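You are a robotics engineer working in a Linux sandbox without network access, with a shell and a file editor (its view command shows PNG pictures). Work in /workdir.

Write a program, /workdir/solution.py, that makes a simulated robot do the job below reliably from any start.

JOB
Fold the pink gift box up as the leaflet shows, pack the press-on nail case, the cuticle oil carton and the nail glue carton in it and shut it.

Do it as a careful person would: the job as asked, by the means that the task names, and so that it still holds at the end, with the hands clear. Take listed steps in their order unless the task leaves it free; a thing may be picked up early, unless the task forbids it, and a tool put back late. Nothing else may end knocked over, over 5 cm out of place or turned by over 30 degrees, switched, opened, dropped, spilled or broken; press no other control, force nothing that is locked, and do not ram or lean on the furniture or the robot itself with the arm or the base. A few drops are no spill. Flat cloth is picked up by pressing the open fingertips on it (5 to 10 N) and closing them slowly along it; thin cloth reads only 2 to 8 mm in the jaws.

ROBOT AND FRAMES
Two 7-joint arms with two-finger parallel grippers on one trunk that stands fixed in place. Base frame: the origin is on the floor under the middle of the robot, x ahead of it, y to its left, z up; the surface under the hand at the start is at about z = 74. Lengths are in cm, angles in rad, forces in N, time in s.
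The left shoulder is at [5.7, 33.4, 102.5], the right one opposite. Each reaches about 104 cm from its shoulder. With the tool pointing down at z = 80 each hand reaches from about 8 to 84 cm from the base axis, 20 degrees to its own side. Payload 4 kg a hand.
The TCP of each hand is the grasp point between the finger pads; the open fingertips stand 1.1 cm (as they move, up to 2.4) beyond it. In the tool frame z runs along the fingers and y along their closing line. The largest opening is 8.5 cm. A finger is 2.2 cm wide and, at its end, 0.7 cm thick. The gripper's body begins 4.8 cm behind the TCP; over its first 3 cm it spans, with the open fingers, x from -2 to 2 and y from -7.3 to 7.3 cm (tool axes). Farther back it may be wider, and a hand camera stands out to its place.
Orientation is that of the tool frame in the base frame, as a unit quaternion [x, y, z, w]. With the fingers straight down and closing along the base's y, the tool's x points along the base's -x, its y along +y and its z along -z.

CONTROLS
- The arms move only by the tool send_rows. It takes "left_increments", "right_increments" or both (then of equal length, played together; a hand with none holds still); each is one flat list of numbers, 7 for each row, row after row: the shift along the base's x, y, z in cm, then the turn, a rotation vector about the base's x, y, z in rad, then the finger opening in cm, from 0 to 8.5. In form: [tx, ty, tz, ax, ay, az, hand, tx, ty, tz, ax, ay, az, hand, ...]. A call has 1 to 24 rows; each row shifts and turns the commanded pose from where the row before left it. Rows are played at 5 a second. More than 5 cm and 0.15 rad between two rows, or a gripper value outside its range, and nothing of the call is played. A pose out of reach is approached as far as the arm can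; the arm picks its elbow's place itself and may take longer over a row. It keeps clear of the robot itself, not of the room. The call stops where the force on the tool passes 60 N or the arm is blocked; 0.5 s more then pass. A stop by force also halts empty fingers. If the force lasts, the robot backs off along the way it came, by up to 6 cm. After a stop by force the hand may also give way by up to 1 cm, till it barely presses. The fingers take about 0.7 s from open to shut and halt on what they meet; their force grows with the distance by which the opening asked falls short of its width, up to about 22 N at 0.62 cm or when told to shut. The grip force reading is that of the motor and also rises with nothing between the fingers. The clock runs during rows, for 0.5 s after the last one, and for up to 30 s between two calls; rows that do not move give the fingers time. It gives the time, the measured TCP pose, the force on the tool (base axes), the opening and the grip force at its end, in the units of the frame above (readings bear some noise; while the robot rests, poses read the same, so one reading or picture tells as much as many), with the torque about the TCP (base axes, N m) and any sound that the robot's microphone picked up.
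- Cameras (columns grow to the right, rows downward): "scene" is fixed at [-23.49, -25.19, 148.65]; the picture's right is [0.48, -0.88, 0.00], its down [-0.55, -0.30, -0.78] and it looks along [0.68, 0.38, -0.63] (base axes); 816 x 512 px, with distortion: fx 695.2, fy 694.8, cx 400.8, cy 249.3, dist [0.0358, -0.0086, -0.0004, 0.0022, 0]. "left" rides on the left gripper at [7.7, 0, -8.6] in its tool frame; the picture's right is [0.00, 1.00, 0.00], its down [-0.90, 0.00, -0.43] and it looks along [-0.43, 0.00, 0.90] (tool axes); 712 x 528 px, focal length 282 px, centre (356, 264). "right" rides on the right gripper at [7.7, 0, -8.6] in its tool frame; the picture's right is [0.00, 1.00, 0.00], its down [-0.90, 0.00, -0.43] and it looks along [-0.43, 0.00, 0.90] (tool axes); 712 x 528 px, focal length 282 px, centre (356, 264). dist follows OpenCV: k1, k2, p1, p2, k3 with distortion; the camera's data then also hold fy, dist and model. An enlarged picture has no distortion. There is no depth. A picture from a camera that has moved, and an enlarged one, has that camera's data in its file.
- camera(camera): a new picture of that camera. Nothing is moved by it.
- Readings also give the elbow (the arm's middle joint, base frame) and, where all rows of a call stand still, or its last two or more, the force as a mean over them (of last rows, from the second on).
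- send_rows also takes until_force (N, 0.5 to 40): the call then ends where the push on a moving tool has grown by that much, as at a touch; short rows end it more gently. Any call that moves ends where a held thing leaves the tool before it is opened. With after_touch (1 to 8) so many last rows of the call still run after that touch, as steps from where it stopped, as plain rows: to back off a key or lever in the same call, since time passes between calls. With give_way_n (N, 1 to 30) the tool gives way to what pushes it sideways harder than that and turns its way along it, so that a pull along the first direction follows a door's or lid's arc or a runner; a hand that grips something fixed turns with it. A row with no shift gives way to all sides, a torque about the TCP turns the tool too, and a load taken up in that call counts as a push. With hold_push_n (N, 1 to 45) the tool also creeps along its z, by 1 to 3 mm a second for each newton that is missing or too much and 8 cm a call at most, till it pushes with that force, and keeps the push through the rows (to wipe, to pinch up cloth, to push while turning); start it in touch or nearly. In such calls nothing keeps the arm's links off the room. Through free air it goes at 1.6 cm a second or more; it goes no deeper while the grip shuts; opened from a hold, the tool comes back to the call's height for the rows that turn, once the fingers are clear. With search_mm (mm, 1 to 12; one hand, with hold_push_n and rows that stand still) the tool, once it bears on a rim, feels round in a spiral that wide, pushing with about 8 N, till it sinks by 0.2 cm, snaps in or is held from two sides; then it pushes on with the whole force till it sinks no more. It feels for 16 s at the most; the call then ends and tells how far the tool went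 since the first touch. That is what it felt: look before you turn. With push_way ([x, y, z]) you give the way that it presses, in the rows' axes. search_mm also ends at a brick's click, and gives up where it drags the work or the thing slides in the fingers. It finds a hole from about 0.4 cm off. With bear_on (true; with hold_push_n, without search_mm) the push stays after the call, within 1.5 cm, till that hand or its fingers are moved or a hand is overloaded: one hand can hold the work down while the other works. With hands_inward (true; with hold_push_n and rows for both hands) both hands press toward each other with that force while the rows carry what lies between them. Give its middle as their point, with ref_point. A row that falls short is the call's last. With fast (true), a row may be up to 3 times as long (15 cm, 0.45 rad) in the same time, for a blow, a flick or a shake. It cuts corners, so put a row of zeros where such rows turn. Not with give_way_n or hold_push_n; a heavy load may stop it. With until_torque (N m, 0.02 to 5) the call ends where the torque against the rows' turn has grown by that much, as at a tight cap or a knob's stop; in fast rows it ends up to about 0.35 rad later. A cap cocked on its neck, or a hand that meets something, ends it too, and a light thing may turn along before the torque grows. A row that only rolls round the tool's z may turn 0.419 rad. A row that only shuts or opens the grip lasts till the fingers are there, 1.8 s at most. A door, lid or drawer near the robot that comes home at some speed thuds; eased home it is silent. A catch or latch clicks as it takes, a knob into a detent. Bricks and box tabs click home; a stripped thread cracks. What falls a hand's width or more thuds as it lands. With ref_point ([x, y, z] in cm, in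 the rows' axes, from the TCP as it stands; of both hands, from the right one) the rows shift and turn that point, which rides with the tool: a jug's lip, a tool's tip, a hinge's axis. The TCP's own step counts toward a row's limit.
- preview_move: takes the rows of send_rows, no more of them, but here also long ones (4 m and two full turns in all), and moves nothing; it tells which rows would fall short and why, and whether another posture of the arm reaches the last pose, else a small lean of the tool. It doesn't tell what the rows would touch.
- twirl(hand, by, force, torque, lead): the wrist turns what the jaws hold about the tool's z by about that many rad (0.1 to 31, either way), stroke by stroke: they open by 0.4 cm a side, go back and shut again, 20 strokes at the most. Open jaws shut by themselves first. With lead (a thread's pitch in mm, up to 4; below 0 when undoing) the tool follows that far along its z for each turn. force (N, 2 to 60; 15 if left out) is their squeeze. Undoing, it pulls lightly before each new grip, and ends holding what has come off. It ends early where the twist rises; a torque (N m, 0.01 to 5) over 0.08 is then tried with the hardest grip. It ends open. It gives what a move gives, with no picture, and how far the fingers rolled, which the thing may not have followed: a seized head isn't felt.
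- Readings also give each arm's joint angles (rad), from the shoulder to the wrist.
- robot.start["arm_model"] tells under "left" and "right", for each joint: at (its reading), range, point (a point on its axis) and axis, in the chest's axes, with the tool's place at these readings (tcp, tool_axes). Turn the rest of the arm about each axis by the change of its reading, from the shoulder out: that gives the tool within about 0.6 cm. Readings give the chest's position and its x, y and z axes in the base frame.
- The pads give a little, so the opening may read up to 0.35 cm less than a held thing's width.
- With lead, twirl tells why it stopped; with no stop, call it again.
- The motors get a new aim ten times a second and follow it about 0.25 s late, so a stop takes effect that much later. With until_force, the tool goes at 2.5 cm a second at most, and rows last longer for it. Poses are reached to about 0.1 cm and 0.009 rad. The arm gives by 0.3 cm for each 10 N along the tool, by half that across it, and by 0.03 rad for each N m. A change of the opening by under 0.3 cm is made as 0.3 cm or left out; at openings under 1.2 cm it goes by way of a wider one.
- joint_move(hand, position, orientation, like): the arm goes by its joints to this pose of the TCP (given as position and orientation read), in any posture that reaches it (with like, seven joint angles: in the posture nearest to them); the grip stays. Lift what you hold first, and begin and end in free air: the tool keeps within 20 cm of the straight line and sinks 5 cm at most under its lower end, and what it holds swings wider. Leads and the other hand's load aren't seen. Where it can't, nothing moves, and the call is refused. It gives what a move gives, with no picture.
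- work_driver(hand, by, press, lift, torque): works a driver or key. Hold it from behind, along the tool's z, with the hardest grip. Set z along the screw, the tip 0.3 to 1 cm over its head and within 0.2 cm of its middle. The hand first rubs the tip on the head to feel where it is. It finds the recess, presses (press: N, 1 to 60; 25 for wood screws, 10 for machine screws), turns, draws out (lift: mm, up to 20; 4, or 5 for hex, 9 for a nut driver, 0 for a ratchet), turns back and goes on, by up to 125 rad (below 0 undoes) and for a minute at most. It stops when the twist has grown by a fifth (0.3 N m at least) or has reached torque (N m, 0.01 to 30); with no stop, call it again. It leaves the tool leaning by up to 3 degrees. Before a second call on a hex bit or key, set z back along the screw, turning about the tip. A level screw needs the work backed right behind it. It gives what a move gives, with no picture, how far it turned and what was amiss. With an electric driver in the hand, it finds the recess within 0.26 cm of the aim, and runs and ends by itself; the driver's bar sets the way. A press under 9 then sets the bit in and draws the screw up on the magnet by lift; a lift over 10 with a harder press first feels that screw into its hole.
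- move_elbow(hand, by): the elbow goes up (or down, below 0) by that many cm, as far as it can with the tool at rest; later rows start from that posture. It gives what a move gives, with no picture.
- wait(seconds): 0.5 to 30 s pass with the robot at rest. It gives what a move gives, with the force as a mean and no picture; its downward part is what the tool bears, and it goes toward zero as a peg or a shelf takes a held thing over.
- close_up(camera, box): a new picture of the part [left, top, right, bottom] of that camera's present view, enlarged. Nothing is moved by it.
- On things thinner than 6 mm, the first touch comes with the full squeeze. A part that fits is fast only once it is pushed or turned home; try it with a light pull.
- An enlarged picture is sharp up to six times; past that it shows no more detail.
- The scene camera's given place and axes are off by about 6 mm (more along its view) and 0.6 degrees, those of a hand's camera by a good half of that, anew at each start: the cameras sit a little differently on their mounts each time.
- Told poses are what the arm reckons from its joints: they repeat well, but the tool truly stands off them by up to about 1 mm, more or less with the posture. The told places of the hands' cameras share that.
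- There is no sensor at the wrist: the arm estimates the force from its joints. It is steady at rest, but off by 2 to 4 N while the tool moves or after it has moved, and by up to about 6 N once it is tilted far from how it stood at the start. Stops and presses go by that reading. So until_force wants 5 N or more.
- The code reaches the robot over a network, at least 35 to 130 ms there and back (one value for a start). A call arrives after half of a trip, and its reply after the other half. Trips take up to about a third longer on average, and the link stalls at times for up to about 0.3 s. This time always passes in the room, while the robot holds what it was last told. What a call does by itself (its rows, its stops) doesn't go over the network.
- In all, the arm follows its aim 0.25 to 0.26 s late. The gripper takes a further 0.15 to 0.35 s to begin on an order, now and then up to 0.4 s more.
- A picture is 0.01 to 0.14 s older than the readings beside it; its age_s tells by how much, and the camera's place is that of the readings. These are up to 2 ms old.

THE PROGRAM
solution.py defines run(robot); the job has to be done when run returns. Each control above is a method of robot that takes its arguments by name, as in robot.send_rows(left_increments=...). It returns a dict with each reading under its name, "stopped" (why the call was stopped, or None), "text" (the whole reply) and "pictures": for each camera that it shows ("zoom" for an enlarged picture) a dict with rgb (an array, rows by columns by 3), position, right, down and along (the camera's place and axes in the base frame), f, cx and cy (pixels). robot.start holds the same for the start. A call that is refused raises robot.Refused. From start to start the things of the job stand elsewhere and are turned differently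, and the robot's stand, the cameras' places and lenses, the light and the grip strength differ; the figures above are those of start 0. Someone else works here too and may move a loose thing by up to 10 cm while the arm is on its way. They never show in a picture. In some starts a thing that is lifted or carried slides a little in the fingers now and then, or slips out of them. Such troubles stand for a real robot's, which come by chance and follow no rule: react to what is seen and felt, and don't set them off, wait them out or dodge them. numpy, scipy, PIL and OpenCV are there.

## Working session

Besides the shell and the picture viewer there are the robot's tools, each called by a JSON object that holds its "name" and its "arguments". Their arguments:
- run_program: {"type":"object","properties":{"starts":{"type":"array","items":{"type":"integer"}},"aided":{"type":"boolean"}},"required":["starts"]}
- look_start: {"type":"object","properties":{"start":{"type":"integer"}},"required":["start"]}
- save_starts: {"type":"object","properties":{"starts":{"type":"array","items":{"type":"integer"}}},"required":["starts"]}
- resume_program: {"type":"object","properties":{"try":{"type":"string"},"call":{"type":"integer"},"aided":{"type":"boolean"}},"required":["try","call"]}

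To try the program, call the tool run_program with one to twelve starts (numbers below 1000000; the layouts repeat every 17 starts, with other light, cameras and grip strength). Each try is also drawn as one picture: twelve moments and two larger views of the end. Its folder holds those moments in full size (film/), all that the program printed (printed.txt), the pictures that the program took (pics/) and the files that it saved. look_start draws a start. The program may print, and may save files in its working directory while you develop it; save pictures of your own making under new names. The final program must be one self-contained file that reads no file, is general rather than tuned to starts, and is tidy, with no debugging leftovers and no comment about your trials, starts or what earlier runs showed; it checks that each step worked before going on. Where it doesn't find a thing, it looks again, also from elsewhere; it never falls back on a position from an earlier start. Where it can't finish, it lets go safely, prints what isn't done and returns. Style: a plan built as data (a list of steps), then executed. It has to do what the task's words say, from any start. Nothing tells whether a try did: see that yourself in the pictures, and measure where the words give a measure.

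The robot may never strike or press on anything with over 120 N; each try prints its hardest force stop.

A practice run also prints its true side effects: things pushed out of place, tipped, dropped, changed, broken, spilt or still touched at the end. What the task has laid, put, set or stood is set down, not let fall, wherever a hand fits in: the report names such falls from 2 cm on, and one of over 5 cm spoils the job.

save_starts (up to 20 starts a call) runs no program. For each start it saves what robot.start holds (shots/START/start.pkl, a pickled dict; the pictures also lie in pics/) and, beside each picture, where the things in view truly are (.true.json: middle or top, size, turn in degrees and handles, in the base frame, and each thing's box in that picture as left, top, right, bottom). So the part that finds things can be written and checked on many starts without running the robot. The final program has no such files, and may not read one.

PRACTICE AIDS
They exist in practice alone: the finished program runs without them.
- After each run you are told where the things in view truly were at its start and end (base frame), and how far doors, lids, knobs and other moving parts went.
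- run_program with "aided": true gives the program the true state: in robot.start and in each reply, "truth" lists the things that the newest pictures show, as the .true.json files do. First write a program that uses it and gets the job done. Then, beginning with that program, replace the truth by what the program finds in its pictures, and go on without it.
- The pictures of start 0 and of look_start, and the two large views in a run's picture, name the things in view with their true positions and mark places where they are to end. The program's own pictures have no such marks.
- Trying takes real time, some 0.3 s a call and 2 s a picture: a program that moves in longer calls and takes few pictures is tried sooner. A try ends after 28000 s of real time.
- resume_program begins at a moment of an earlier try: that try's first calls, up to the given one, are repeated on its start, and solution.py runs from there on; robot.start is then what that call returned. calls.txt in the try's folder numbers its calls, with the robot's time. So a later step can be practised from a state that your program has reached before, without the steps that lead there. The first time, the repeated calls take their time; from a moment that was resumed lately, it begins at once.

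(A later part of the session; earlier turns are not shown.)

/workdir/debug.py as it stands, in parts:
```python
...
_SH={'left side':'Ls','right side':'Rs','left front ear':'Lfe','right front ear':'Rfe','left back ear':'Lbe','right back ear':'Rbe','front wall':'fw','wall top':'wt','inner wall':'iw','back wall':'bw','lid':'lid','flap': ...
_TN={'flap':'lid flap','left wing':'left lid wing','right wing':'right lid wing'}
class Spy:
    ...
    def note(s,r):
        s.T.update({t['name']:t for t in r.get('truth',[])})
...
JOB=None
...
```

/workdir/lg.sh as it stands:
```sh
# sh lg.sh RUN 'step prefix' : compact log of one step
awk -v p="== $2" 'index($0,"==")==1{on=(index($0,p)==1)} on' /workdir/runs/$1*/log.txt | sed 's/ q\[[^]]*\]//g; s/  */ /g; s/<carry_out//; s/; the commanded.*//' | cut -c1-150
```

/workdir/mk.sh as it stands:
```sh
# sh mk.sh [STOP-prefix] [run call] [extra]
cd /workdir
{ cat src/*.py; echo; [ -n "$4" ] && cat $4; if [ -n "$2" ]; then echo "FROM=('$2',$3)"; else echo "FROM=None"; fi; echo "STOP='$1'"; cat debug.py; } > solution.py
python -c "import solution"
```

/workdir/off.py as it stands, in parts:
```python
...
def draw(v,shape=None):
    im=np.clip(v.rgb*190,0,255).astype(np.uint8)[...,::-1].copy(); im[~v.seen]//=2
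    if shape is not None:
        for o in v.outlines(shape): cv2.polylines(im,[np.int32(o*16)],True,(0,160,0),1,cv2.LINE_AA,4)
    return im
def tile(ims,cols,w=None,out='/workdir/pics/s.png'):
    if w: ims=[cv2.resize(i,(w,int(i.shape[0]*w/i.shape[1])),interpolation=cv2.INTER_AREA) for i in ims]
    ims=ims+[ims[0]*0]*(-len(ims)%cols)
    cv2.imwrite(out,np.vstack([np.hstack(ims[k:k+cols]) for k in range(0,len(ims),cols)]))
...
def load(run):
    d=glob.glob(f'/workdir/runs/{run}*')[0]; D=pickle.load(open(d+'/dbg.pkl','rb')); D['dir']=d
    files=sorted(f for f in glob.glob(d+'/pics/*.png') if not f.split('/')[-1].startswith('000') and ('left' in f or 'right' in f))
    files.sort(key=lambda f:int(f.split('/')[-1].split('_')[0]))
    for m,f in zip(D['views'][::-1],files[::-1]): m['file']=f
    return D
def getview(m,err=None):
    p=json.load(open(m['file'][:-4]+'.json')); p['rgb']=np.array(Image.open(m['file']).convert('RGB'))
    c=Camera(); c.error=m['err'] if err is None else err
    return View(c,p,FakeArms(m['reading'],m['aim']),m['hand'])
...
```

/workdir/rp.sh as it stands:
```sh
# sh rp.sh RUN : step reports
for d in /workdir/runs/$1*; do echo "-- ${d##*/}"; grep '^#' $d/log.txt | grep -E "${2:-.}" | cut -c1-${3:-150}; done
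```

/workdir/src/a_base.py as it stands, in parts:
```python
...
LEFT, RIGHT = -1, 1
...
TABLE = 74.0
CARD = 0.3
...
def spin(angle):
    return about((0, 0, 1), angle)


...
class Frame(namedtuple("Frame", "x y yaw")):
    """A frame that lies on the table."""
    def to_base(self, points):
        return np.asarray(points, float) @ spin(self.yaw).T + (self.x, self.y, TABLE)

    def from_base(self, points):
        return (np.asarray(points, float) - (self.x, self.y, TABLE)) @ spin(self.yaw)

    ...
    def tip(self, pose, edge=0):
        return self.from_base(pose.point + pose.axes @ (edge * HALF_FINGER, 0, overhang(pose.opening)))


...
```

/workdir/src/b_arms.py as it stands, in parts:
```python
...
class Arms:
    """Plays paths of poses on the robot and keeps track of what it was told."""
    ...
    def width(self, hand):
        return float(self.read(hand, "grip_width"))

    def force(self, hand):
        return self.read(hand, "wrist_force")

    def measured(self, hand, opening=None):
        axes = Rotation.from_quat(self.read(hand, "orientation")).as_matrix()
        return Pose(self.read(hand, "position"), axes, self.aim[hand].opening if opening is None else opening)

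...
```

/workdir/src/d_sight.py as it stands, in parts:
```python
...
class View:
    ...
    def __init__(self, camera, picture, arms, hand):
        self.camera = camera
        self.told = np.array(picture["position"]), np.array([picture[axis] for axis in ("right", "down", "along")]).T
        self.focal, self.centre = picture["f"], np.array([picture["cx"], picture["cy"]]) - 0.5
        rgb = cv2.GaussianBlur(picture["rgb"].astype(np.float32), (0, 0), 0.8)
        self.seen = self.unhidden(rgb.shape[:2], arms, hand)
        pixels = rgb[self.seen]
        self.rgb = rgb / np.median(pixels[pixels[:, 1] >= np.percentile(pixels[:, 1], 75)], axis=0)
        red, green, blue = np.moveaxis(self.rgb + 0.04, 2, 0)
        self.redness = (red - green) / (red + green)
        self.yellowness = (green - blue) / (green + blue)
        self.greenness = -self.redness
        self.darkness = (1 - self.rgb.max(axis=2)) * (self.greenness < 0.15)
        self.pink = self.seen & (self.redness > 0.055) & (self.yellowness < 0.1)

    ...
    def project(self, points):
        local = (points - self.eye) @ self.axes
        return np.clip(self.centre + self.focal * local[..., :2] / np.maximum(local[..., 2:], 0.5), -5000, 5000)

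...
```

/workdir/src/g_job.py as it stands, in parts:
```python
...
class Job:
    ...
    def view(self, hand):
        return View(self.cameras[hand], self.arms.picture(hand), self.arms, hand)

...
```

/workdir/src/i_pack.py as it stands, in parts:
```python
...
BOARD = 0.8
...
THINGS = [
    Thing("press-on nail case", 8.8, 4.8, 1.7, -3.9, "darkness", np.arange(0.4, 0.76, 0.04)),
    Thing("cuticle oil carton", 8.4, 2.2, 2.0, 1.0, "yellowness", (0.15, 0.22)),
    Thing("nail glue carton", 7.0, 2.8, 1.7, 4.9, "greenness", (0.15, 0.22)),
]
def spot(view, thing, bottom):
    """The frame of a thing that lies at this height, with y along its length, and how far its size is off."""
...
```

```bash
cd /workdir; sh rp.sh 056 'raising the front|raising the (left|right)' 95; sh lg.sh 056_start6 'locking' | sed -n '9,22p;36,52p' | cut -c1-125
```

```text
-- 056_start3
#37 raising the left side: Ls=88/88 Lfe=-35/-35 Lbe=-35/-35 err[-0.14  0.04]0 @43,17,-95 g((2.5
#98 raising the right side: Ls=81/88 Rs=91/91 Lfe=-32/-35 Rfe=-31/-31 Rbe=-31/-31 err[-0.14  0.
#174 raising the front wall: Ls=86/89 Rs=89/92 fw=41/38 wt=8/38 iw=29/0 err[-0.16  0.13]-0 @46,
-- 056_start4
#62 raising the left side: Ls=92/92 Lfe=-36/-36 Lbe=-36/-36 err[-0.17  0.01]0 @49,18,-74 g((2.5
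#113 raising the right side: Rs=85/85 Rfe=-7/-7 Rbe=-7/-7 err[-0.1   0.06]0 @49,19,-73 g((2.1),
#191 raising the front wall: Ls=88/93 fw=42/43 wt=6/32 iw=30/0 err[-0.15 -0.03]-0 @50,20,-73 g(
-- 056_start5
#37 raising the left side: Ls=89/90 Lfe=-36/-36 Lbe=-36/-36 err[-0.08  0.08]0 @39,19,-98 g((2.4
#77 raising the right side: Ls=81/90 Rs=85/85 Lfe=-33/-36 Rfe=-18/-19 Rbe=-18/-18 err[0.03 0.05
#155 raising the front wall: Ls=87/90 fw=42/39 wt=10/35 iw=24/0 err[-0.11  0.09]-0 @46,14,-84 g
-- 056_start6
#37 raising the left side: Ls=88/88 Lfe=-32/-32 Lbe=-32/-33 err[ 0.05 -0.11]-0 @41,16,-95 g((2.
#77 raising the right side: Ls=80/88 Rs=84/85 Lfe=-30/-32 Rfe=-16/-16 Rbe=-16/-16 err[-0.02 -0.
#153 raising the front wall: Ls=86/89 fw=43/40 wt=8/35 iw=26/0 err[-0.04 -0.14]0 @45,10,-84 g((
-- 056_start8
#58 raising the right side: Rs=88/88 Rfe=-19/-19 Rbe=-19/-19 err[-0.24 -0.01]-0 @53,23,-105 g((
#98 raising the left side: Ls=88/88 Rs=76/88 Lfe=-33/-33 Lbe=-33/-33 err[-0.14  0.09]-0 @50,18,
#176 raising the front wall: Ls=86/89 Rs=87/89 fw=42/39 wt=8/35 iw=26/0 err[-0.22  0.06]0 @51,1
-- 056_start9
#37 raising the left side: Ls=88/88 Lfe=-32/-32 Lbe=-32/-32 err[-0.07  0.03]-1 @44,8,-102 g((2.
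#77 raising the right side: Ls=80/88 Rs=85/85 Lfe=-29/-32 Rfe=-19/-20 Rbe=-19/-20 err[-0.06 -0.
#154 raising the front wall: Ls=86/89 fw=42/39 wt=7/37 iw=29/0 err[-0.05  0.01]-0 @45,8,-84 g((
162 lock_front_wall r[ 4.24 -16.96 4.78] F[0. 0. 2.] w6.0/0.0 gap11.3 
163 lock_front_wall r[ 4.02 -4.91 4.51] F[-1. -0. 8.] w5.93/1.6 gap5.3 
164 insist<lock_front_wall r[ 4.09 -4.53 3.91] F[ 1. 1. 10.] w5.28/5.1 gap5.2 
165 insist<lock_front_wall r[ 4.07 -4.79 3.53] F[-2. -6. 10.] w4.44/5.4 gap5.2 
166 insist<lock_front_wall r[ 4.02 -5.11 3.09] F[-2. -7. 12.] w3.77/5.2 gap5.4 
167 insist<lock_front_wall r[ 3.98 -5.19 2.84] F[-3. -6. 13.] w3.55/11.0 gap5.0 
168 insist<lock_front_wall r[ 3.97 -5.27 2.64] F[-1. -5. 17.] w3.48/14.5 gap5.1 
169 insist<lock_front_wall r[ 3.98 -5.33 2.62] F[-3. -2. 16.] w3.48/14.2 gap5.2 
170 shift<rise<lock_front_wall l[-1.59 2.44 7.09] F[-1. 1. -0.] w0.0/30.3 gap3.1 
171 lock_front_wall l[-4.36 -4.74 0.91] F[1. 1. 1.] w6.05/0.3 gap3.1 
172 insist<lock_front_wall l[-4.44 -4.54 1.03] F[-1. 3. 0.] w4.49/17.3 gap3.1 
173 insist<lock_front_wall l[-4.45 -4.76 1.02] F[ 1. 7. -1.] w4.39/31.7 gap3.0 
174 insist<lock_front_wall l[-4.55 -5.27 1.05] F[ 2. 9. -3.] w4.39/31.2 r[ 4.06 -6.19 2.24] F[-1. -8. 13.] w3.53/12.9 gap3.0 
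175 insist<lock_front_wall r[ 4.02 -6.01 2.23] F[ 1. -14. 15.] w3.53/13.0 gap3.0 
189 feel<let_go<withdraw l[-4.38 -5.91 0.73] F[-0. 1. 3.] w4.32/28.0 gap9.0 stopped in row 4 (left hand): the force on the to
190 shift<let_go<withdraw l[-4.44 -5.91 0.9 ] F[-0. 0. 1.] w5.35/0.6 gap9.0 
191 shift<rise<retire l[-4.53 -5.83 10.08] F[-0. -1. -2.] w5.35/0.0 gap16.6 
192 retire<withdraw l[-14.64 8.75 22.01] F[-0. -1. 1.] w0.0/30.0 gap9.0 
193 station<retire<withdraw l[-14.48 8.65 21.98] F[ 0. -1. 1.] w0.0/29.9 gap9.0 
196 swing<come<hold l[-14.17 7.91 22.08] F[ 1. -0. -1.] w0.0/29.8 gap9.0 
197 swing<come<hold l[-14.14 8.02 22.1 ] F[ 1. -0. 1.] w0.0/29.9 gap9.0 
198 come<hold<lock_front_wall l[-1.53 2.49 7.24] F[ 1. -0. 0.] w0.0/29.5 gap13.1 
199 hold<lock_front_wall l[-1.58 2.47 5.26] F[-1. -2. 2.] w0.0/29.6 gap13.7 
200 feel<hold<lock_front_wall l[-1.5 2.6 0.82] F[-1. -1. 1.] w0.0/26.7 gap9.0 stopped in row 14 (left hand): the force on the
201 shift<bear<hold l[-1.48 2.6 0.73] F[-5. -5. 31.] w0.0/27.1 gap9.0 
203 swing<come<lock_front_wall r[12.43 5.68 22.59] F[-1. -0. 1.] w6.0/0.1 gap9.0 
204 come<lock_front_wall r[ 4.32 -16.86 8.3 ] F[1. 0. 0.] w6.0/0.1 gap11.5 
205 lock_front_wall r[ 4.3 -16.86 4.81] F[ 0. -1. 1.] w6.0/0.0 gap11.3 
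206 lock_front_wall r[ 4.32 -4.96 4.1 ] F[ 0. -3. 0.] w5.59/0.8 gap5.5 
207 insist<lock_front_wall r[ 4.36 -4.73 3.37] F[ 2. -3. 2.] w4.85/1.5 gap5.5 
208 insist<lock_front_wall r[ 4.36 -4.79 2.98] F[-0. -2. 0.] w4.44/21.8 gap5.5 
```

```bash
cd /workdir; cat >> debug.py <<'E'
def probe(tag='',names=('front wall','wall top','inner wall','left side','right side','left front ear','right front ear'),zoom=None):
    s=JOB.arms.robot; r=s.r.camera(camera='scene'); s.note(r); r2=s.r.camera(camera='left'); s.note(r2); A=JOB.arms; F=JOB.box.frame
    print(tag,' '.join(f"{_SH[k]}{s.T['pink gift box '+_TN.get(k,k)]['now']:.0f}" for k in names if 'pink gift box '+_TN.get(k,k) in s.T),f"R{F.tip(A.measured(RIGHT,A.width(RIGHT)))} w{A.width(RIGHT)} F{np.round(spin(-F.yaw)@A.force(RIGHT))}")
E
cat > exp.py <<'E'

_insist=Arms.insist
def insist(self,poses,**o):
    _insist(self,poses,**o); probe(str(self.robot.n))
    if self.robot.n>168: raise SystemExit
Arms.insist=insist
_move=Arms.move
def move(self,hand,path,**o):
    if len(path)==6 and hand==RIGHT:
        for p in path: _move(self,hand,[p],**o); probe('roll'); self.robot.n-=1
        self.robot.n+=1
    else: return _move(self,hand,path,**o)
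Arms.move=move
E
sh mk.sh "" 056_start6 153 exp.py
```

```text
(no output)
```

{"name": "resume_program", "arguments": {"try": "056_start6", "call": 153, "aided": true}}

```text
start 6: the program ran to its end; ended at 404 s after 45 calls; force stops 0; side effects: nail box is still touched; nail box front is still touched; nail box inner is still touched; picture: runs/057_start6/film.png
truly, at the start (base frame, cm): pink gift box middle [41.2, 15.9, 74.1], turned -95.0 degrees; press-on nail case middle [39.8, -12.2, 75.6], turned -122.0 degrees; pink gift box inside top [41.4, 15.9, 74.3], turned -95.0 degrees; cuticle oil carton middle [35.6, -19.0, 75.8], turned 148.0 degrees; nail glue carton middle [32.0, -24.8, 75.6], turned 148.0 degrees; pink gift box left back ear middle [50.3, 25.4, 74.1], turned to 0.0 degrees (shut 90.0, open 0.0); pink gift box left lid wing middle [58.3, 23.8, 74.1], turned to 0.0 degrees (shut 90.0, open 0.0); pink gift box lid middle [57.3, 14.5, 74.1], turned to -0.0 degrees (shut 90.0, open 0.0); pink gift box left side middle [42.1, 26.1, 74.1], turned to 0.0 degrees (shut 90.0, open 0.0); pink gift box back wall middle [49.5, 15.2, 74.1], turned to -0.0 degrees (shut 90.0, open 0.0); pink gift box lid flap middle [64.6, 13.9, 74.1], turned to 0.0 degrees (shut 90.0, open 0.0); gift box leaflet middle [69.1, 48.2, 87.3], turned -96.0 degrees; order board middle [36.0, -18.4, 74.4], turned 148.0 degrees; pink gift box left front ear middle [33.5, 26.8, 74.1], turned to -0.0 degrees (shut 90.0, open 0.0); pink gift box right lid wing middle [56.8, 5.3, 74.1], turned to 0.0 degrees (shut 90.0, open 0.0); pink gift box right back ear middle [48.6, 4.9, 74.1], turned to 0.0 degrees (shut 90.0, open 0.0)
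truly, at the end (base frame, cm): pink gift box middle [45.0, 10.3, 74.1], turned -84.0 degrees; press-on nail case middle [39.8, -12.2, 75.6], turned -122.0 degrees; pink gift box inside top [45.1, 10.4, 74.3], turned -84.0 degrees; cuticle oil carton middle [35.6, -19.0, 75.8], turned 148.0 degrees; nail glue carton middle [32.0, -24.8, 75.6], turned 148.0 degrees; pink gift box left back ear middle [50.4, 16.8, 76.4], turned to 84.8 degrees (shut 90.0, open 0.0); pink gift box wall top middle [39.1, 9.7, 78.7], turned to 36.5 degrees (shut 90.0, open 0.0); pink gift box inner wall middle [40.0, 9.8, 77.0], turned to 124.6 degrees (shut 90.0, open 0.0); pink gift box front wall middle [38.9, 9.7, 76.3], turned to 90.5 degrees (shut 90.0, open 0.0); pink gift box left side middle [44.1, 18.6, 76.3], turned to 86.6 degrees (shut 90.0, open 0.0); pink gift box right side middle [45.8, 2.1, 76.3], turned to 86.5 degrees (shut 90.0, open 0.0); pink gift box back wall middle [53.3, 11.2, 74.1], turned to 0.2 degrees (shut 90.0, open 0.0); pink gift box right back ear middle [51.6, 5.1, 76.4], turned to 83.9 degrees (shut 90.0, open 0.0); pink gift box lid middle [61.0, 12.0, 74.2], turned to -0.1 degrees (shut 90.0, open 0.0); pink gift box left lid wing middle [60.3, 21.3, 74.2], turned to 0.0 degrees (shut 90.0, open 0.0); pink gift box right lid wing middle [62.2, 2.8, 74.2], turned to -0.0 degrees (shut 90.0, open 0.0)
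truly, parts that move: pink gift box left back ear turns from 90 (shut) to 0 (open) degrees: 0 at the start, -67.1 to 148 on the way, 84.8 at the end; pink gift box left lid wing turns from 90 (shut) to 0 (open) degrees: 0 at the start, 0 to 0 on the way, 0 at the end; pink gift box lid turns from 90 (shut) to 0 (open) degrees: -0 at the start, -0.2 to -0 on the way, -0.1 at the end; pink gift box left side turns from 90 (shut) to 0 (open) degrees: 0 at the start, 0 to 157.3 on the way, 86.6 at the end; pink gift box back wall turns from 90 (shut) to 0 (open) degrees: -0 at the start, -0 to 0.2 on the way, 0.2 at the end; pink gift box lid flap turns from 90 (shut) to 0 (open) degrees: 0 at the start, 0 to 0 on the way, -0 at the end; pink gift box left front ear turns from 90 (shut) to 0 (open) degrees: -0 at the start, -67.1 to 146.2 on the way, 89.8 at the end; pink gift box right lid wing turns from 90 (shut) to 0 (open) degrees: 0 at the start, 0 to 0 on the way, -0 at the end
roll fw43 wt8 iw26 Ls86 Rs84 Lfe84 Rfe84 R[  4.38 -15.06   5.23] w6.0 F[ 1. -1.  0.]
roll fw58 wt8 iw26 Ls86 Rs84 Lfe85 Rfe84 R[  4.33 -12.7    6.48] w5.95 F[-1. -1. -0.]
roll fw71 wt10 iw30 Ls85 Rs83 Lfe87 Rfe86 R[  4.31 -10.43   6.7 ] w5.95 F[ 1. -2.  2.]
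roll fw83 wt12 iw34 Ls85 Rs83 Lfe89 Rfe88 R[ 4.22 -7.93  6.34] w6.07 F[ 1. -4.  6.]
roll fw78 wt18 iw47 Ls85 Rs83 Lfe88 Rfe88 R[ 4.07 -6.05  5.31] w6.29 F[-2. -3.  5.]
roll fw82 wt22 iw59 Ls85 Rs83 Lfe88 Rfe88 R[ 4.25 -5.    4.45] w5.88 F[-0. -1.  6.]
164 fw85 wt23 iw84 Ls85 Rs83 Lfe89 Rfe89 R[ 4.28 -4.63  3.7 ] w5.16 F[ 1. -1.  9.]
165 fw88 wt16 iw117 Ls85 Rs85 Lfe89 Rfe89 R[ 4.29 -4.68  3.33] w4.39 F[ 2. -4.  9.]
166 fw90 wt22 iw126 Ls86 Rs86 Lfe90 Rfe90 R[ 4.26 -4.76  3.09] w3.84 F[ 1. -2. 11.]
167 fw90 wt25 iw126 Ls86 Rs86 Lfe90 Rfe90 R[ 4.25 -4.79  2.91] w3.72 F[ 1. -1. 14.]
168 fw90 wt28 iw126 Ls86 Rs86 Lfe90 Rfe90 R[ 4.27 -4.82  2.91] w3.67 F[ 3.  1. 19.]
169 fw90 wt36 iw125 Ls87 Rs86 Lfe90 Rfe90 R[ 4.31 -4.87  2.89] w3.53 F[ 3.  3. 20.]
#169 locking the front wall: Ls=87/89 Rs=86/85 Lfe=90/85 Rfe=90/84 Lbe=85/88 Rbe=84/84 fw=90/40 wt=36/35 iw=125/0 err[0.08 0.02]0 @45,10,-84 g((4.8), 167) F(30, 158)
calls 169 t 404 real 33
```

```bash
cd /workdir; cat > q.py <<'E'
from off import *
ims=[]
for run in ('056_start4','056_start3','056_start5','056_start9'):
    D=load(run); k=0
    for m in D['views']:
        if m['step'].startswith('pack'):
            th=[t for t in THINGS if t.name in m['step']][0]; v=getview(m); T=m['truth'][th.name]
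            if m['by'] in('confirm','pack'): 
                if run=='056_start3' and m['by']=='pack': ims.append(draw(v))
                continue
            bottom=T['centre'][2]-TABLE-th.height/2
            f,mis=spot(v,th,CARD if m['by']=='<listcomp>' or m['by']=='recognise' else BOARD)
            e=f and Frame(*T['centre'][:2],T['yaw']+90*(th.width<4)).from_base(f.to_base((0,0,0)))[:2]
            k+=1
            if k<14 and (run=='056_start4' or th.width>4): print(run,m['n'],m['by'],m['hand'],th.name[:5],f'{mis:.2f}',e,round(bottom,1))
            if run=='056_start4' and k in(3,4,6): ims.append(draw(v))
tile(ims[:6],3,560)
E
python q.py
```

```text
056_start4 354 find 1 press 0.21 [ 0.24 -0.06] 0.7
056_start4 356 pick 1 press 0.73 [-0.12  0.36] 0.7
056_start4 373 recognise -1 press 3.34 [-0.79 -4.11] 0.2
056_start4 374 recognise 1 press 5.46 [-1.5  -0.85] 0.2
056_start4 376 find 1 press 3.10 [37.85 -7.  ] 0.2
056_start4 378 find 1 press 3.96 [33.97 -6.75] 0.2
056_start4 380 find 1 press 2.81 [11.22  4.19] 0.2
056_start4 382 find 1 press 2.91 [31.36 -5.72] 0.2
056_start4 384 find 1 press 1.53 [38.31 -9.3 ] 0.2
056_start4 386 pick 1 press 1.57 [32.54 -6.35] 0.2
056_start4 388 pick 1 press 2.93 [37.31 -6.77] 0.2
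056_start4 392 recognise -1 press 3.09 [-0.78 -4.17] 0.2
056_start4 393 recognise 1 press 5.23 [-1.52 -0.86] 0.2
056_start3 343 find 1 press 0.19 [ 0.28 -0.1 ] 0.7
056_start3 345 pick 1 press 0.94 [0.15 0.12] 0.7
056_start3 362 recognise -1 press 0.69 [0.02 0.01] 0.2
056_start3 363 recognise 1 press 0.79 [0.3  0.06] 0.2
056_start5 372 find 1 press 0.39 [ 0.22 -0.04] 0.7
056_start5 374 pick 1 press 0.57 [-0.17  0.01] 0.7
056_start5 391 recognise -1 press 0.63 [ 0.04 -0.03] 0.2
056_start5 392 recognise 1 press 0.79 [-0.24 -0.01] 0.2
056_start9 310 find 1 press 0.23 [0.21 0.06] 0.7
056_start9 312 pick 1 press 0.43 [0.14 0.15] 0.7
056_start9 329 recognise -1 press 4.95 [16.28 14.72] 0.2
056_start9 330 recognise 1 press 0.98 [0.32 0.05] 0.2
```

View /workdir/pics/s.png

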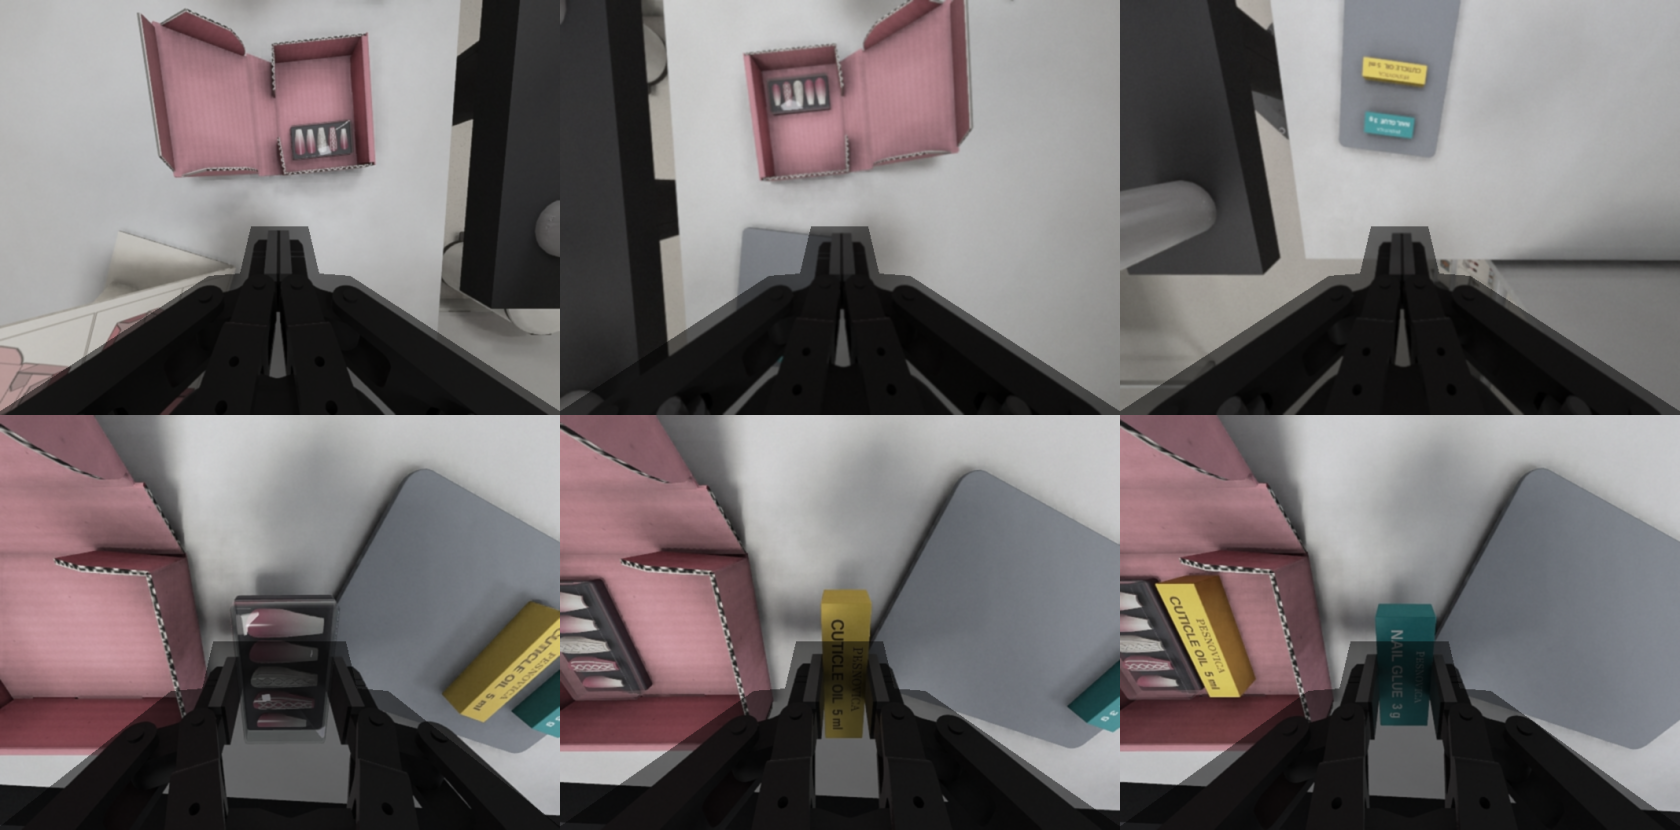

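```bash
cd /workdir; cat > q.py <<'E'
from off import *
S=[]
for run in ('051_start14','052_start1','052_start2','052_start7','056_start4','056_start3','056_start5','056_start9'):
    D=load(run); seen=set()
    for m in D['views']:
        if m['step'].startswith('pack') and m['by'] not in('confirm','pack'):
            key=(m['step'],m['by'],m['hand'],tuple(np.round(m['aim'][m['hand']][0]/3)))
            if key in seen: continue
            seen.add(key); S.append((run,m))
pickle.dump(S,open('data/items.pkl','wb'))
def spot2(view,thing,bottom,lim,fill):
    red=view.redness
    view.darkness=(1-view.rgb.max(axis=2))*(red>-0.15)*(red<lim)
    return spot(view,thing,bottom)
th=THINGS[0]
V=[(r,m,getview(m)) for r,m in S]
for lim in (1,0.16,0.12,0.09,0.06):
    good={};bad=[];miss=0
    for run,m,v in V:
        T=m['truth'][th.name]; bottom=T['centre'][2]-TABLE-th.height/2
        f,mis=spot2(v,th,bottom,lim,0)
        e=np.linalg.norm(np.array(f[:2])-T['centre'][:2]) if f else 99
        px=v.project(np.array(T['centre'])); vis=40<px[0]<670 and 40<px[1]<330
        if e<1: good.setdefault(m['by'],[]).append((mis,e))
        else: bad.append(mis); miss+=vis
    print(lim,{k:(len(x),np.round(np.mean(x,0),2).tolist(),np.round(np.max(x,0),2).tolist()) for k,x in good.items()},'miss',miss,'false',np.round(sorted(bad)[:4],2))
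E
python q.py
```

```text
1 {'find': (9, [0.42, 0.33], [1.7, 0.76]), 'pick': (9, [0.87, 0.33], [2.17, 0.84]), 'look': (9, [1.21, 0.27], [3.47, 0.97]), 'recognise': (16, [0.8, 0.24], [2.5, 0.59])} miss 7 false [0.53 0.8  1.25 1.46]
0.16 {'find': (9, [0.34, 0.32], [1.01, 0.63]), 'pick': (9, [0.71, 0.27], [1.06, 0.5]), 'look': (11, [0.67, 0.3], [1.45, 0.54]), 'recognise': (18, [0.78, 0.24], [2.5, 0.59])} miss 3 false [0.53 0.8  1.25 1.46]
0.12 {'find': (9, [0.34, 0.32], [1.01, 0.63]), 'pick': (9, [0.78, 0.26], [1.38, 0.5]), 'look': (12, [0.26, 0.21], [0.4, 0.36]), 'recognise': (20, [0.32, 0.12], [0.54, 0.27])} miss 0 false [0.53 0.8  1.25 1.46]
0.09 {'find': (9, [0.34, 0.32], [1.01, 0.63]), 'pick': (8, [0.7, 0.26], [1.06, 0.5]), 'look': (12, [0.6, 0.19], [0.78, 0.29]), 'recognise': (20, [0.63, 0.13], [0.93, 0.31])} miss 1 false [0.53 0.8  1.25 1.46]
0.06 {'find': (9, [0.36, 0.32], [1.15, 0.63]), 'pick': (8, [0.7, 0.26], [1.06, 0.5]), 'look': (12, [0.99, 0.18], [1.3, 0.26]), 'recognise': (20, [1.08, 0.12], [1.5, 0.2])} miss 1 false [0.53 0.8  1.25 1.46]
```

```bash
cd /workdir; sed -i 's/ \* (self.greenness < 0.15)/ * (self.redness > -0.15) * (self.redness < 0.12)/' src/d_sight.py; cat > q.py <<'E'
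from off import *
S=pickle.load(open('data/items.pkl','rb')); th=THINGS[0]; fp=[]; pk=[]
for run,m in S:
    v=getview(m); T=m['truth'][th.name]; bottom=T['centre'][2]-TABLE-th.height/2
    f,mis=spot(v,th,bottom)
    if not f: continue
    e=np.linalg.norm(np.array(f[:2])-T['centre'][:2])
    im=draw(v); cv2.polylines(im,[np.int32(v.project(f.to_base([(x*2.4,y*4.4,bottom+1.7) for x,y in((1,1),(1,-1),(-1,-1),(-1,1))])))],True,(0,255,0),1)
    if e>1: fp.append((mis,run,m['by'],im))
    elif m['by']=='pick': pk.append((mis,e,cv2.resize(im[60:324,178:534],(712,528))))
fp.sort(key=lambda x:x[0]); pk.sort(key=lambda x:-x[0]); print([x[:3] for x in fp[:6]],[x[:2] for x in pk[:3]])
tile([x[-1] for x in fp[:3]+pk[:3]],3,500)
E
python q.py
```

```text
[(0.5302523761205775, '051_start14', 'pick'), (0.8028033060019815, '056_start5', 'pick'), (1.25427553485618, '056_start4', 'pick'), (1.4603088776837025, '056_start9', 'pick'), (1.487703538051705, '056_start4', 'find'), (1.5162583540491836, '056_start9', 'find')] [(1.382486661327781, np.float64(0.20534887508008728)), (1.0641230354924784, np.float64(0.1683561152121829)), (1.0437506947767976, np.float64(0.49733721486710813))]
```

View /workdir/pics/s.png

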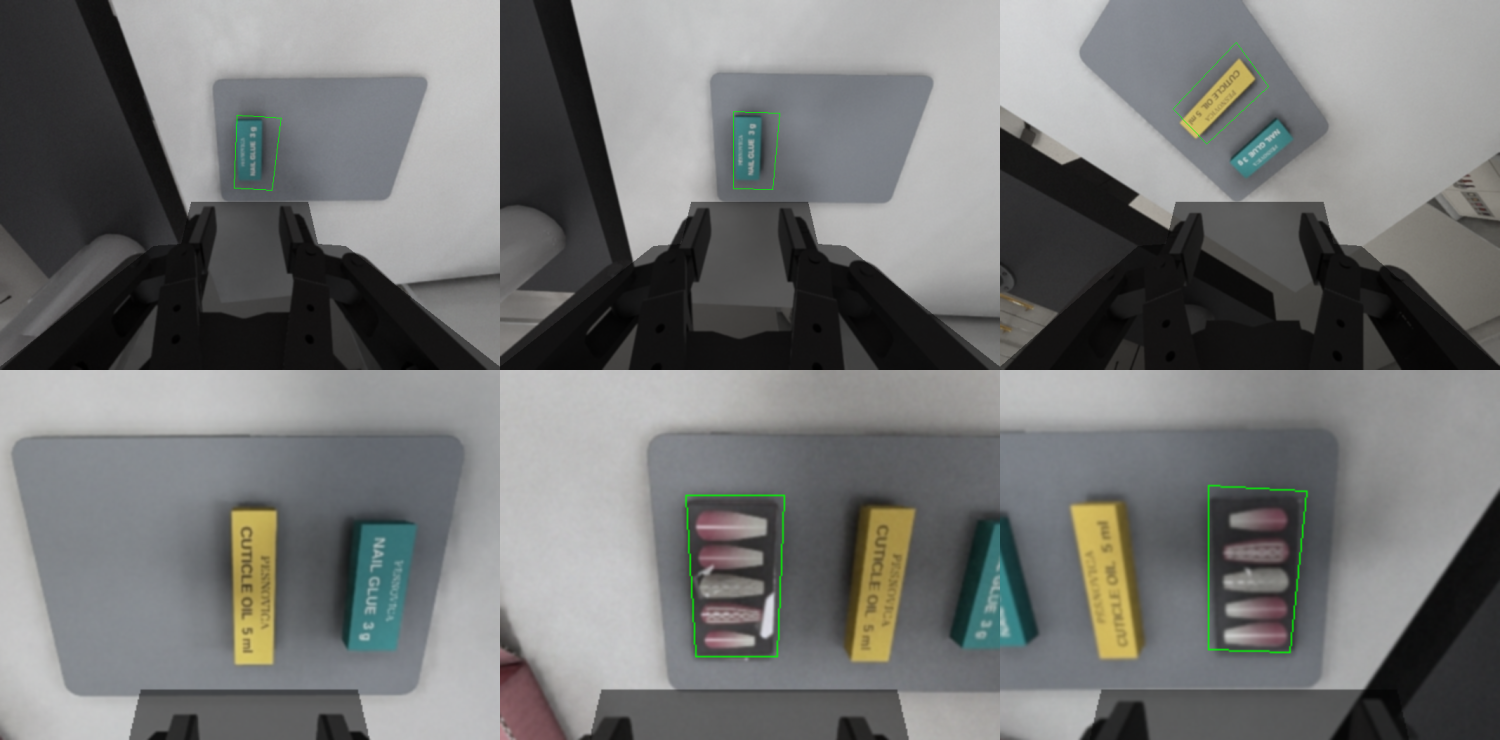

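```bash
cd /workdir; sh lg.sh 056_start3 'folding the flap' | sed -n '9,26p' | cut -c1-100; sh rp.sh 056 'flap|wing' 70 | tr '\n' ' '; grep -h "lift_edge" runs/056*/log.txt | grep -v "feel\|come" | awk '{print}' | sed 's/ q\[[^]]*\]//g; s/  */ /g' | grep -v " 1\.0[0-9]* *\]\| 0\.9[0-9]* *\]\| 1\. *\]" | sed 's/.*<\([a-z_]*\) \([lr]\)\[.*\] F\[\(.*\)\] w.*/\1 \2 \3/' | tr '\n' ';'
```

```text
281 lift_edge<fold_up<fold_flap l[-0.29 27.29 1.01] F[-0. -1. 1.] w0.0/23.2 gap3.8 
282 feel<lift_edge<fold_up l[-0.24 27.33 0.03] F[ 1. -2. 3.] w0.0/23.6 gap3.5 stopped in row 7 (left
283 feel<lift_edge<fold_up l[-0.28 26.45 0.03] F[-1. 2. 1.] w0.0/18.7 gap2.7 stopped in row 7 (left 
284 lift_edge<fold_up<fold_flap l[-0.35 24.54 2.48] F[-0. 3. 1.] w0.0/18.9 gap2.6 
285 lift_edge<fold_up<fold_flap l[-0.32 27.2 1.04] F[ 0. -2. 1.] w0.0/23.6 gap3.8 
286 feel<lift_edge<fold_up l[-0.28 27.16 0.04] F[-0. -1. 3.] w0.0/23.4 gap3.5 stopped in row 7 (left
287 feel<lift_edge<fold_up l[-0.29 25.93 0.14] F[0. 1. 2.] w0.0/19.0 gap2.2 stopped in row 10 (left 
288 lift_edge<fold_up<fold_flap l[-0.36 23.9 1.85] F[ 1. 2. -2.] w0.0/18.9 gap2.0 
289 lift_edge<fold_up<fold_flap l[-0.33 27.14 0.85] F[ 1. -2. 0.] w0.0/23.6 gap3.7 
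290 feel<lift_edge<fold_up l[-0.35 27.19 0.04] F[ 0. -3. 2.] w0.0/23.7 gap3.5 stopped in row 6 (left
291 feel<lift_edge<fold_up l[-0.31 24.94 0.06] F[0. 2. 2.] w0.0/18.6 gap1.5 
292 lift_edge<fold_up<fold_flap l[-0.36 23.12 1.19] F[ 0. 4. -2.] w0.0/19.1 gap1.4 
293 lift_edge<fold_up<fold_flap l[-0.27 27.25 0.97] F[ 0. -2. -0.] w0.0/23.1 gap3.7 
294 feel<lift_edge<fold_up l[-0.27 27.22 0.03] F[-0. -3. 2.] w0.0/23.7 gap3.4 stopped in row 7 (left
295 feel<lift_edge<fold_up l[-0.36 24.78 0.03] F[1. 1. 0.] w0.0/18.8 gap1.3 
296 lift_edge<fold_up<fold_flap l[-0.45 23.07 1.07] F[0. 6. 0.] w0.0/18.7 gap1.5 
297 shift<rise<retire l[-0.33 22.72 9.98] F[ 1. -1. 1.] w0.0/23.3 gap3.3 
298 retire<withdraw l[-13.11 12.21 21.8 ] F[ 1. -0. -1.] w0.0/23.4 gap9.0 
-- 056_start3 #272 folding the left wing: Lw=95/95 err0 @44,17,-85 g((2.0), 262) F(3 #304 folding the flap: flap=52/51 err0 @44,17,-85 g((1.3), 295) F(32,  #329 folding the right wing: Rw=91/92 err-0 @44,17,-85 g((2.2), 319) F #435 shutting the lid: Lbe=89/83 Rbe=89/88 bw=87/86 lid=96/93 flap=84/ -- 056_start4 #291 folding the left wing: Lw=94/95 err-0 @45,16,-85 g((2.1), 281) F( #315 folding the flap: flap=56/55 err-0 @45,16,-85 g((2.0), 305) F(32, #340 folding the right wing: Rw=92/92 err0 @45,16,-84 g((2.3), 330) F( -- 056_start5 #297 folding the left wing: Lw=94/96 err-0 @45,13,-85 g((2.2), 288) F( #333 folding the flap: flap=61/60 err-0 @45,13,-85 g((1.4), 320) F(33, #358 folding the right wing: Rw=94/94 err-1 @45,13,-84 g((2.2), 348) F #464 shutting the lid: Lbe=89/86 Rbe=89/85 wt=86/93 iw=95/87 bw=87/86  -- 056_start6 -- 056_start8 -- 056_start9 #239 folding the left wing: Lw=92/93 err-0 @46,8,-85 g((2.1), 230) F(3 #271 folding the flap: flap=50/50 err-0 @46,8,-85 g((1.4), 262) F(33,  #296 folding the right wing: Rw=94/95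 err-1 @46,8,-84 g((2.2), 286) F( #402 shutting the lid: Lbe=89/86 Rbe=89/85 bw=87/84 lid=96/185 flap=82 fold_side l -15. -4. 10.;fold_side r 17. -2. 8.;raise_front_wall r  3. -16. 5.;fold_wing l -13. -4. 10.;fold_flap l  1. 2. -2.;fold_flap l  1. -2. 0.;fold_flap l  0. 4. -2.;fold_wing r  1. -1. 0.;fold_wing r 16. -4. 8.;fold_side l -1. 0. -1.;fold_side l -18. -1. 12.;fold_side r  2. 1. -0.;raise_front_wall r  4. -15. 2.;fold_wing l -7. -0. 4.;fold_flap l -1. 9. 7.;fold_wing r  9. -0. 3.;fold_side l -17. -1. 12.;fold_side r 14. -2. 7.;raise_front_wall r  0. -14. 2.;fold_wing l -6. -2. 4.;fold_flap l -0. 0. 0.;fold_flap l -1. 4. -0.;fold_flap l -1. -2. -1.;fold_flap l -1. 2. -2.;fold_flap l -1. 1. -1.;fold_wing r 11. -2. 8.;fold_side l -15. -1. 12.;fold_side r 14. -2. 8.;raise_front_wall r  1. -15. 5.;fold_side r 17. -0. 9.;fold_side l -14. -1. 9.;raise_front_wall r  2. -16. 5.;fold_side l -17. -2. 10.;fold_side r 16. -3. 6.;raise_front_wall r  2. -14. 2.;fold_wing l -1. -1. -0.;fold_wing l -17. -5. 4.;fold_flap l -2. -1. 0.;fold_flap l -2. 6. 2.;fold_flap l -0. 2. -3.;fold_flap l -2. 3. -4.;fold_flap l -0. 4. -4.;fold_wing r 14. -4. 5.;
```

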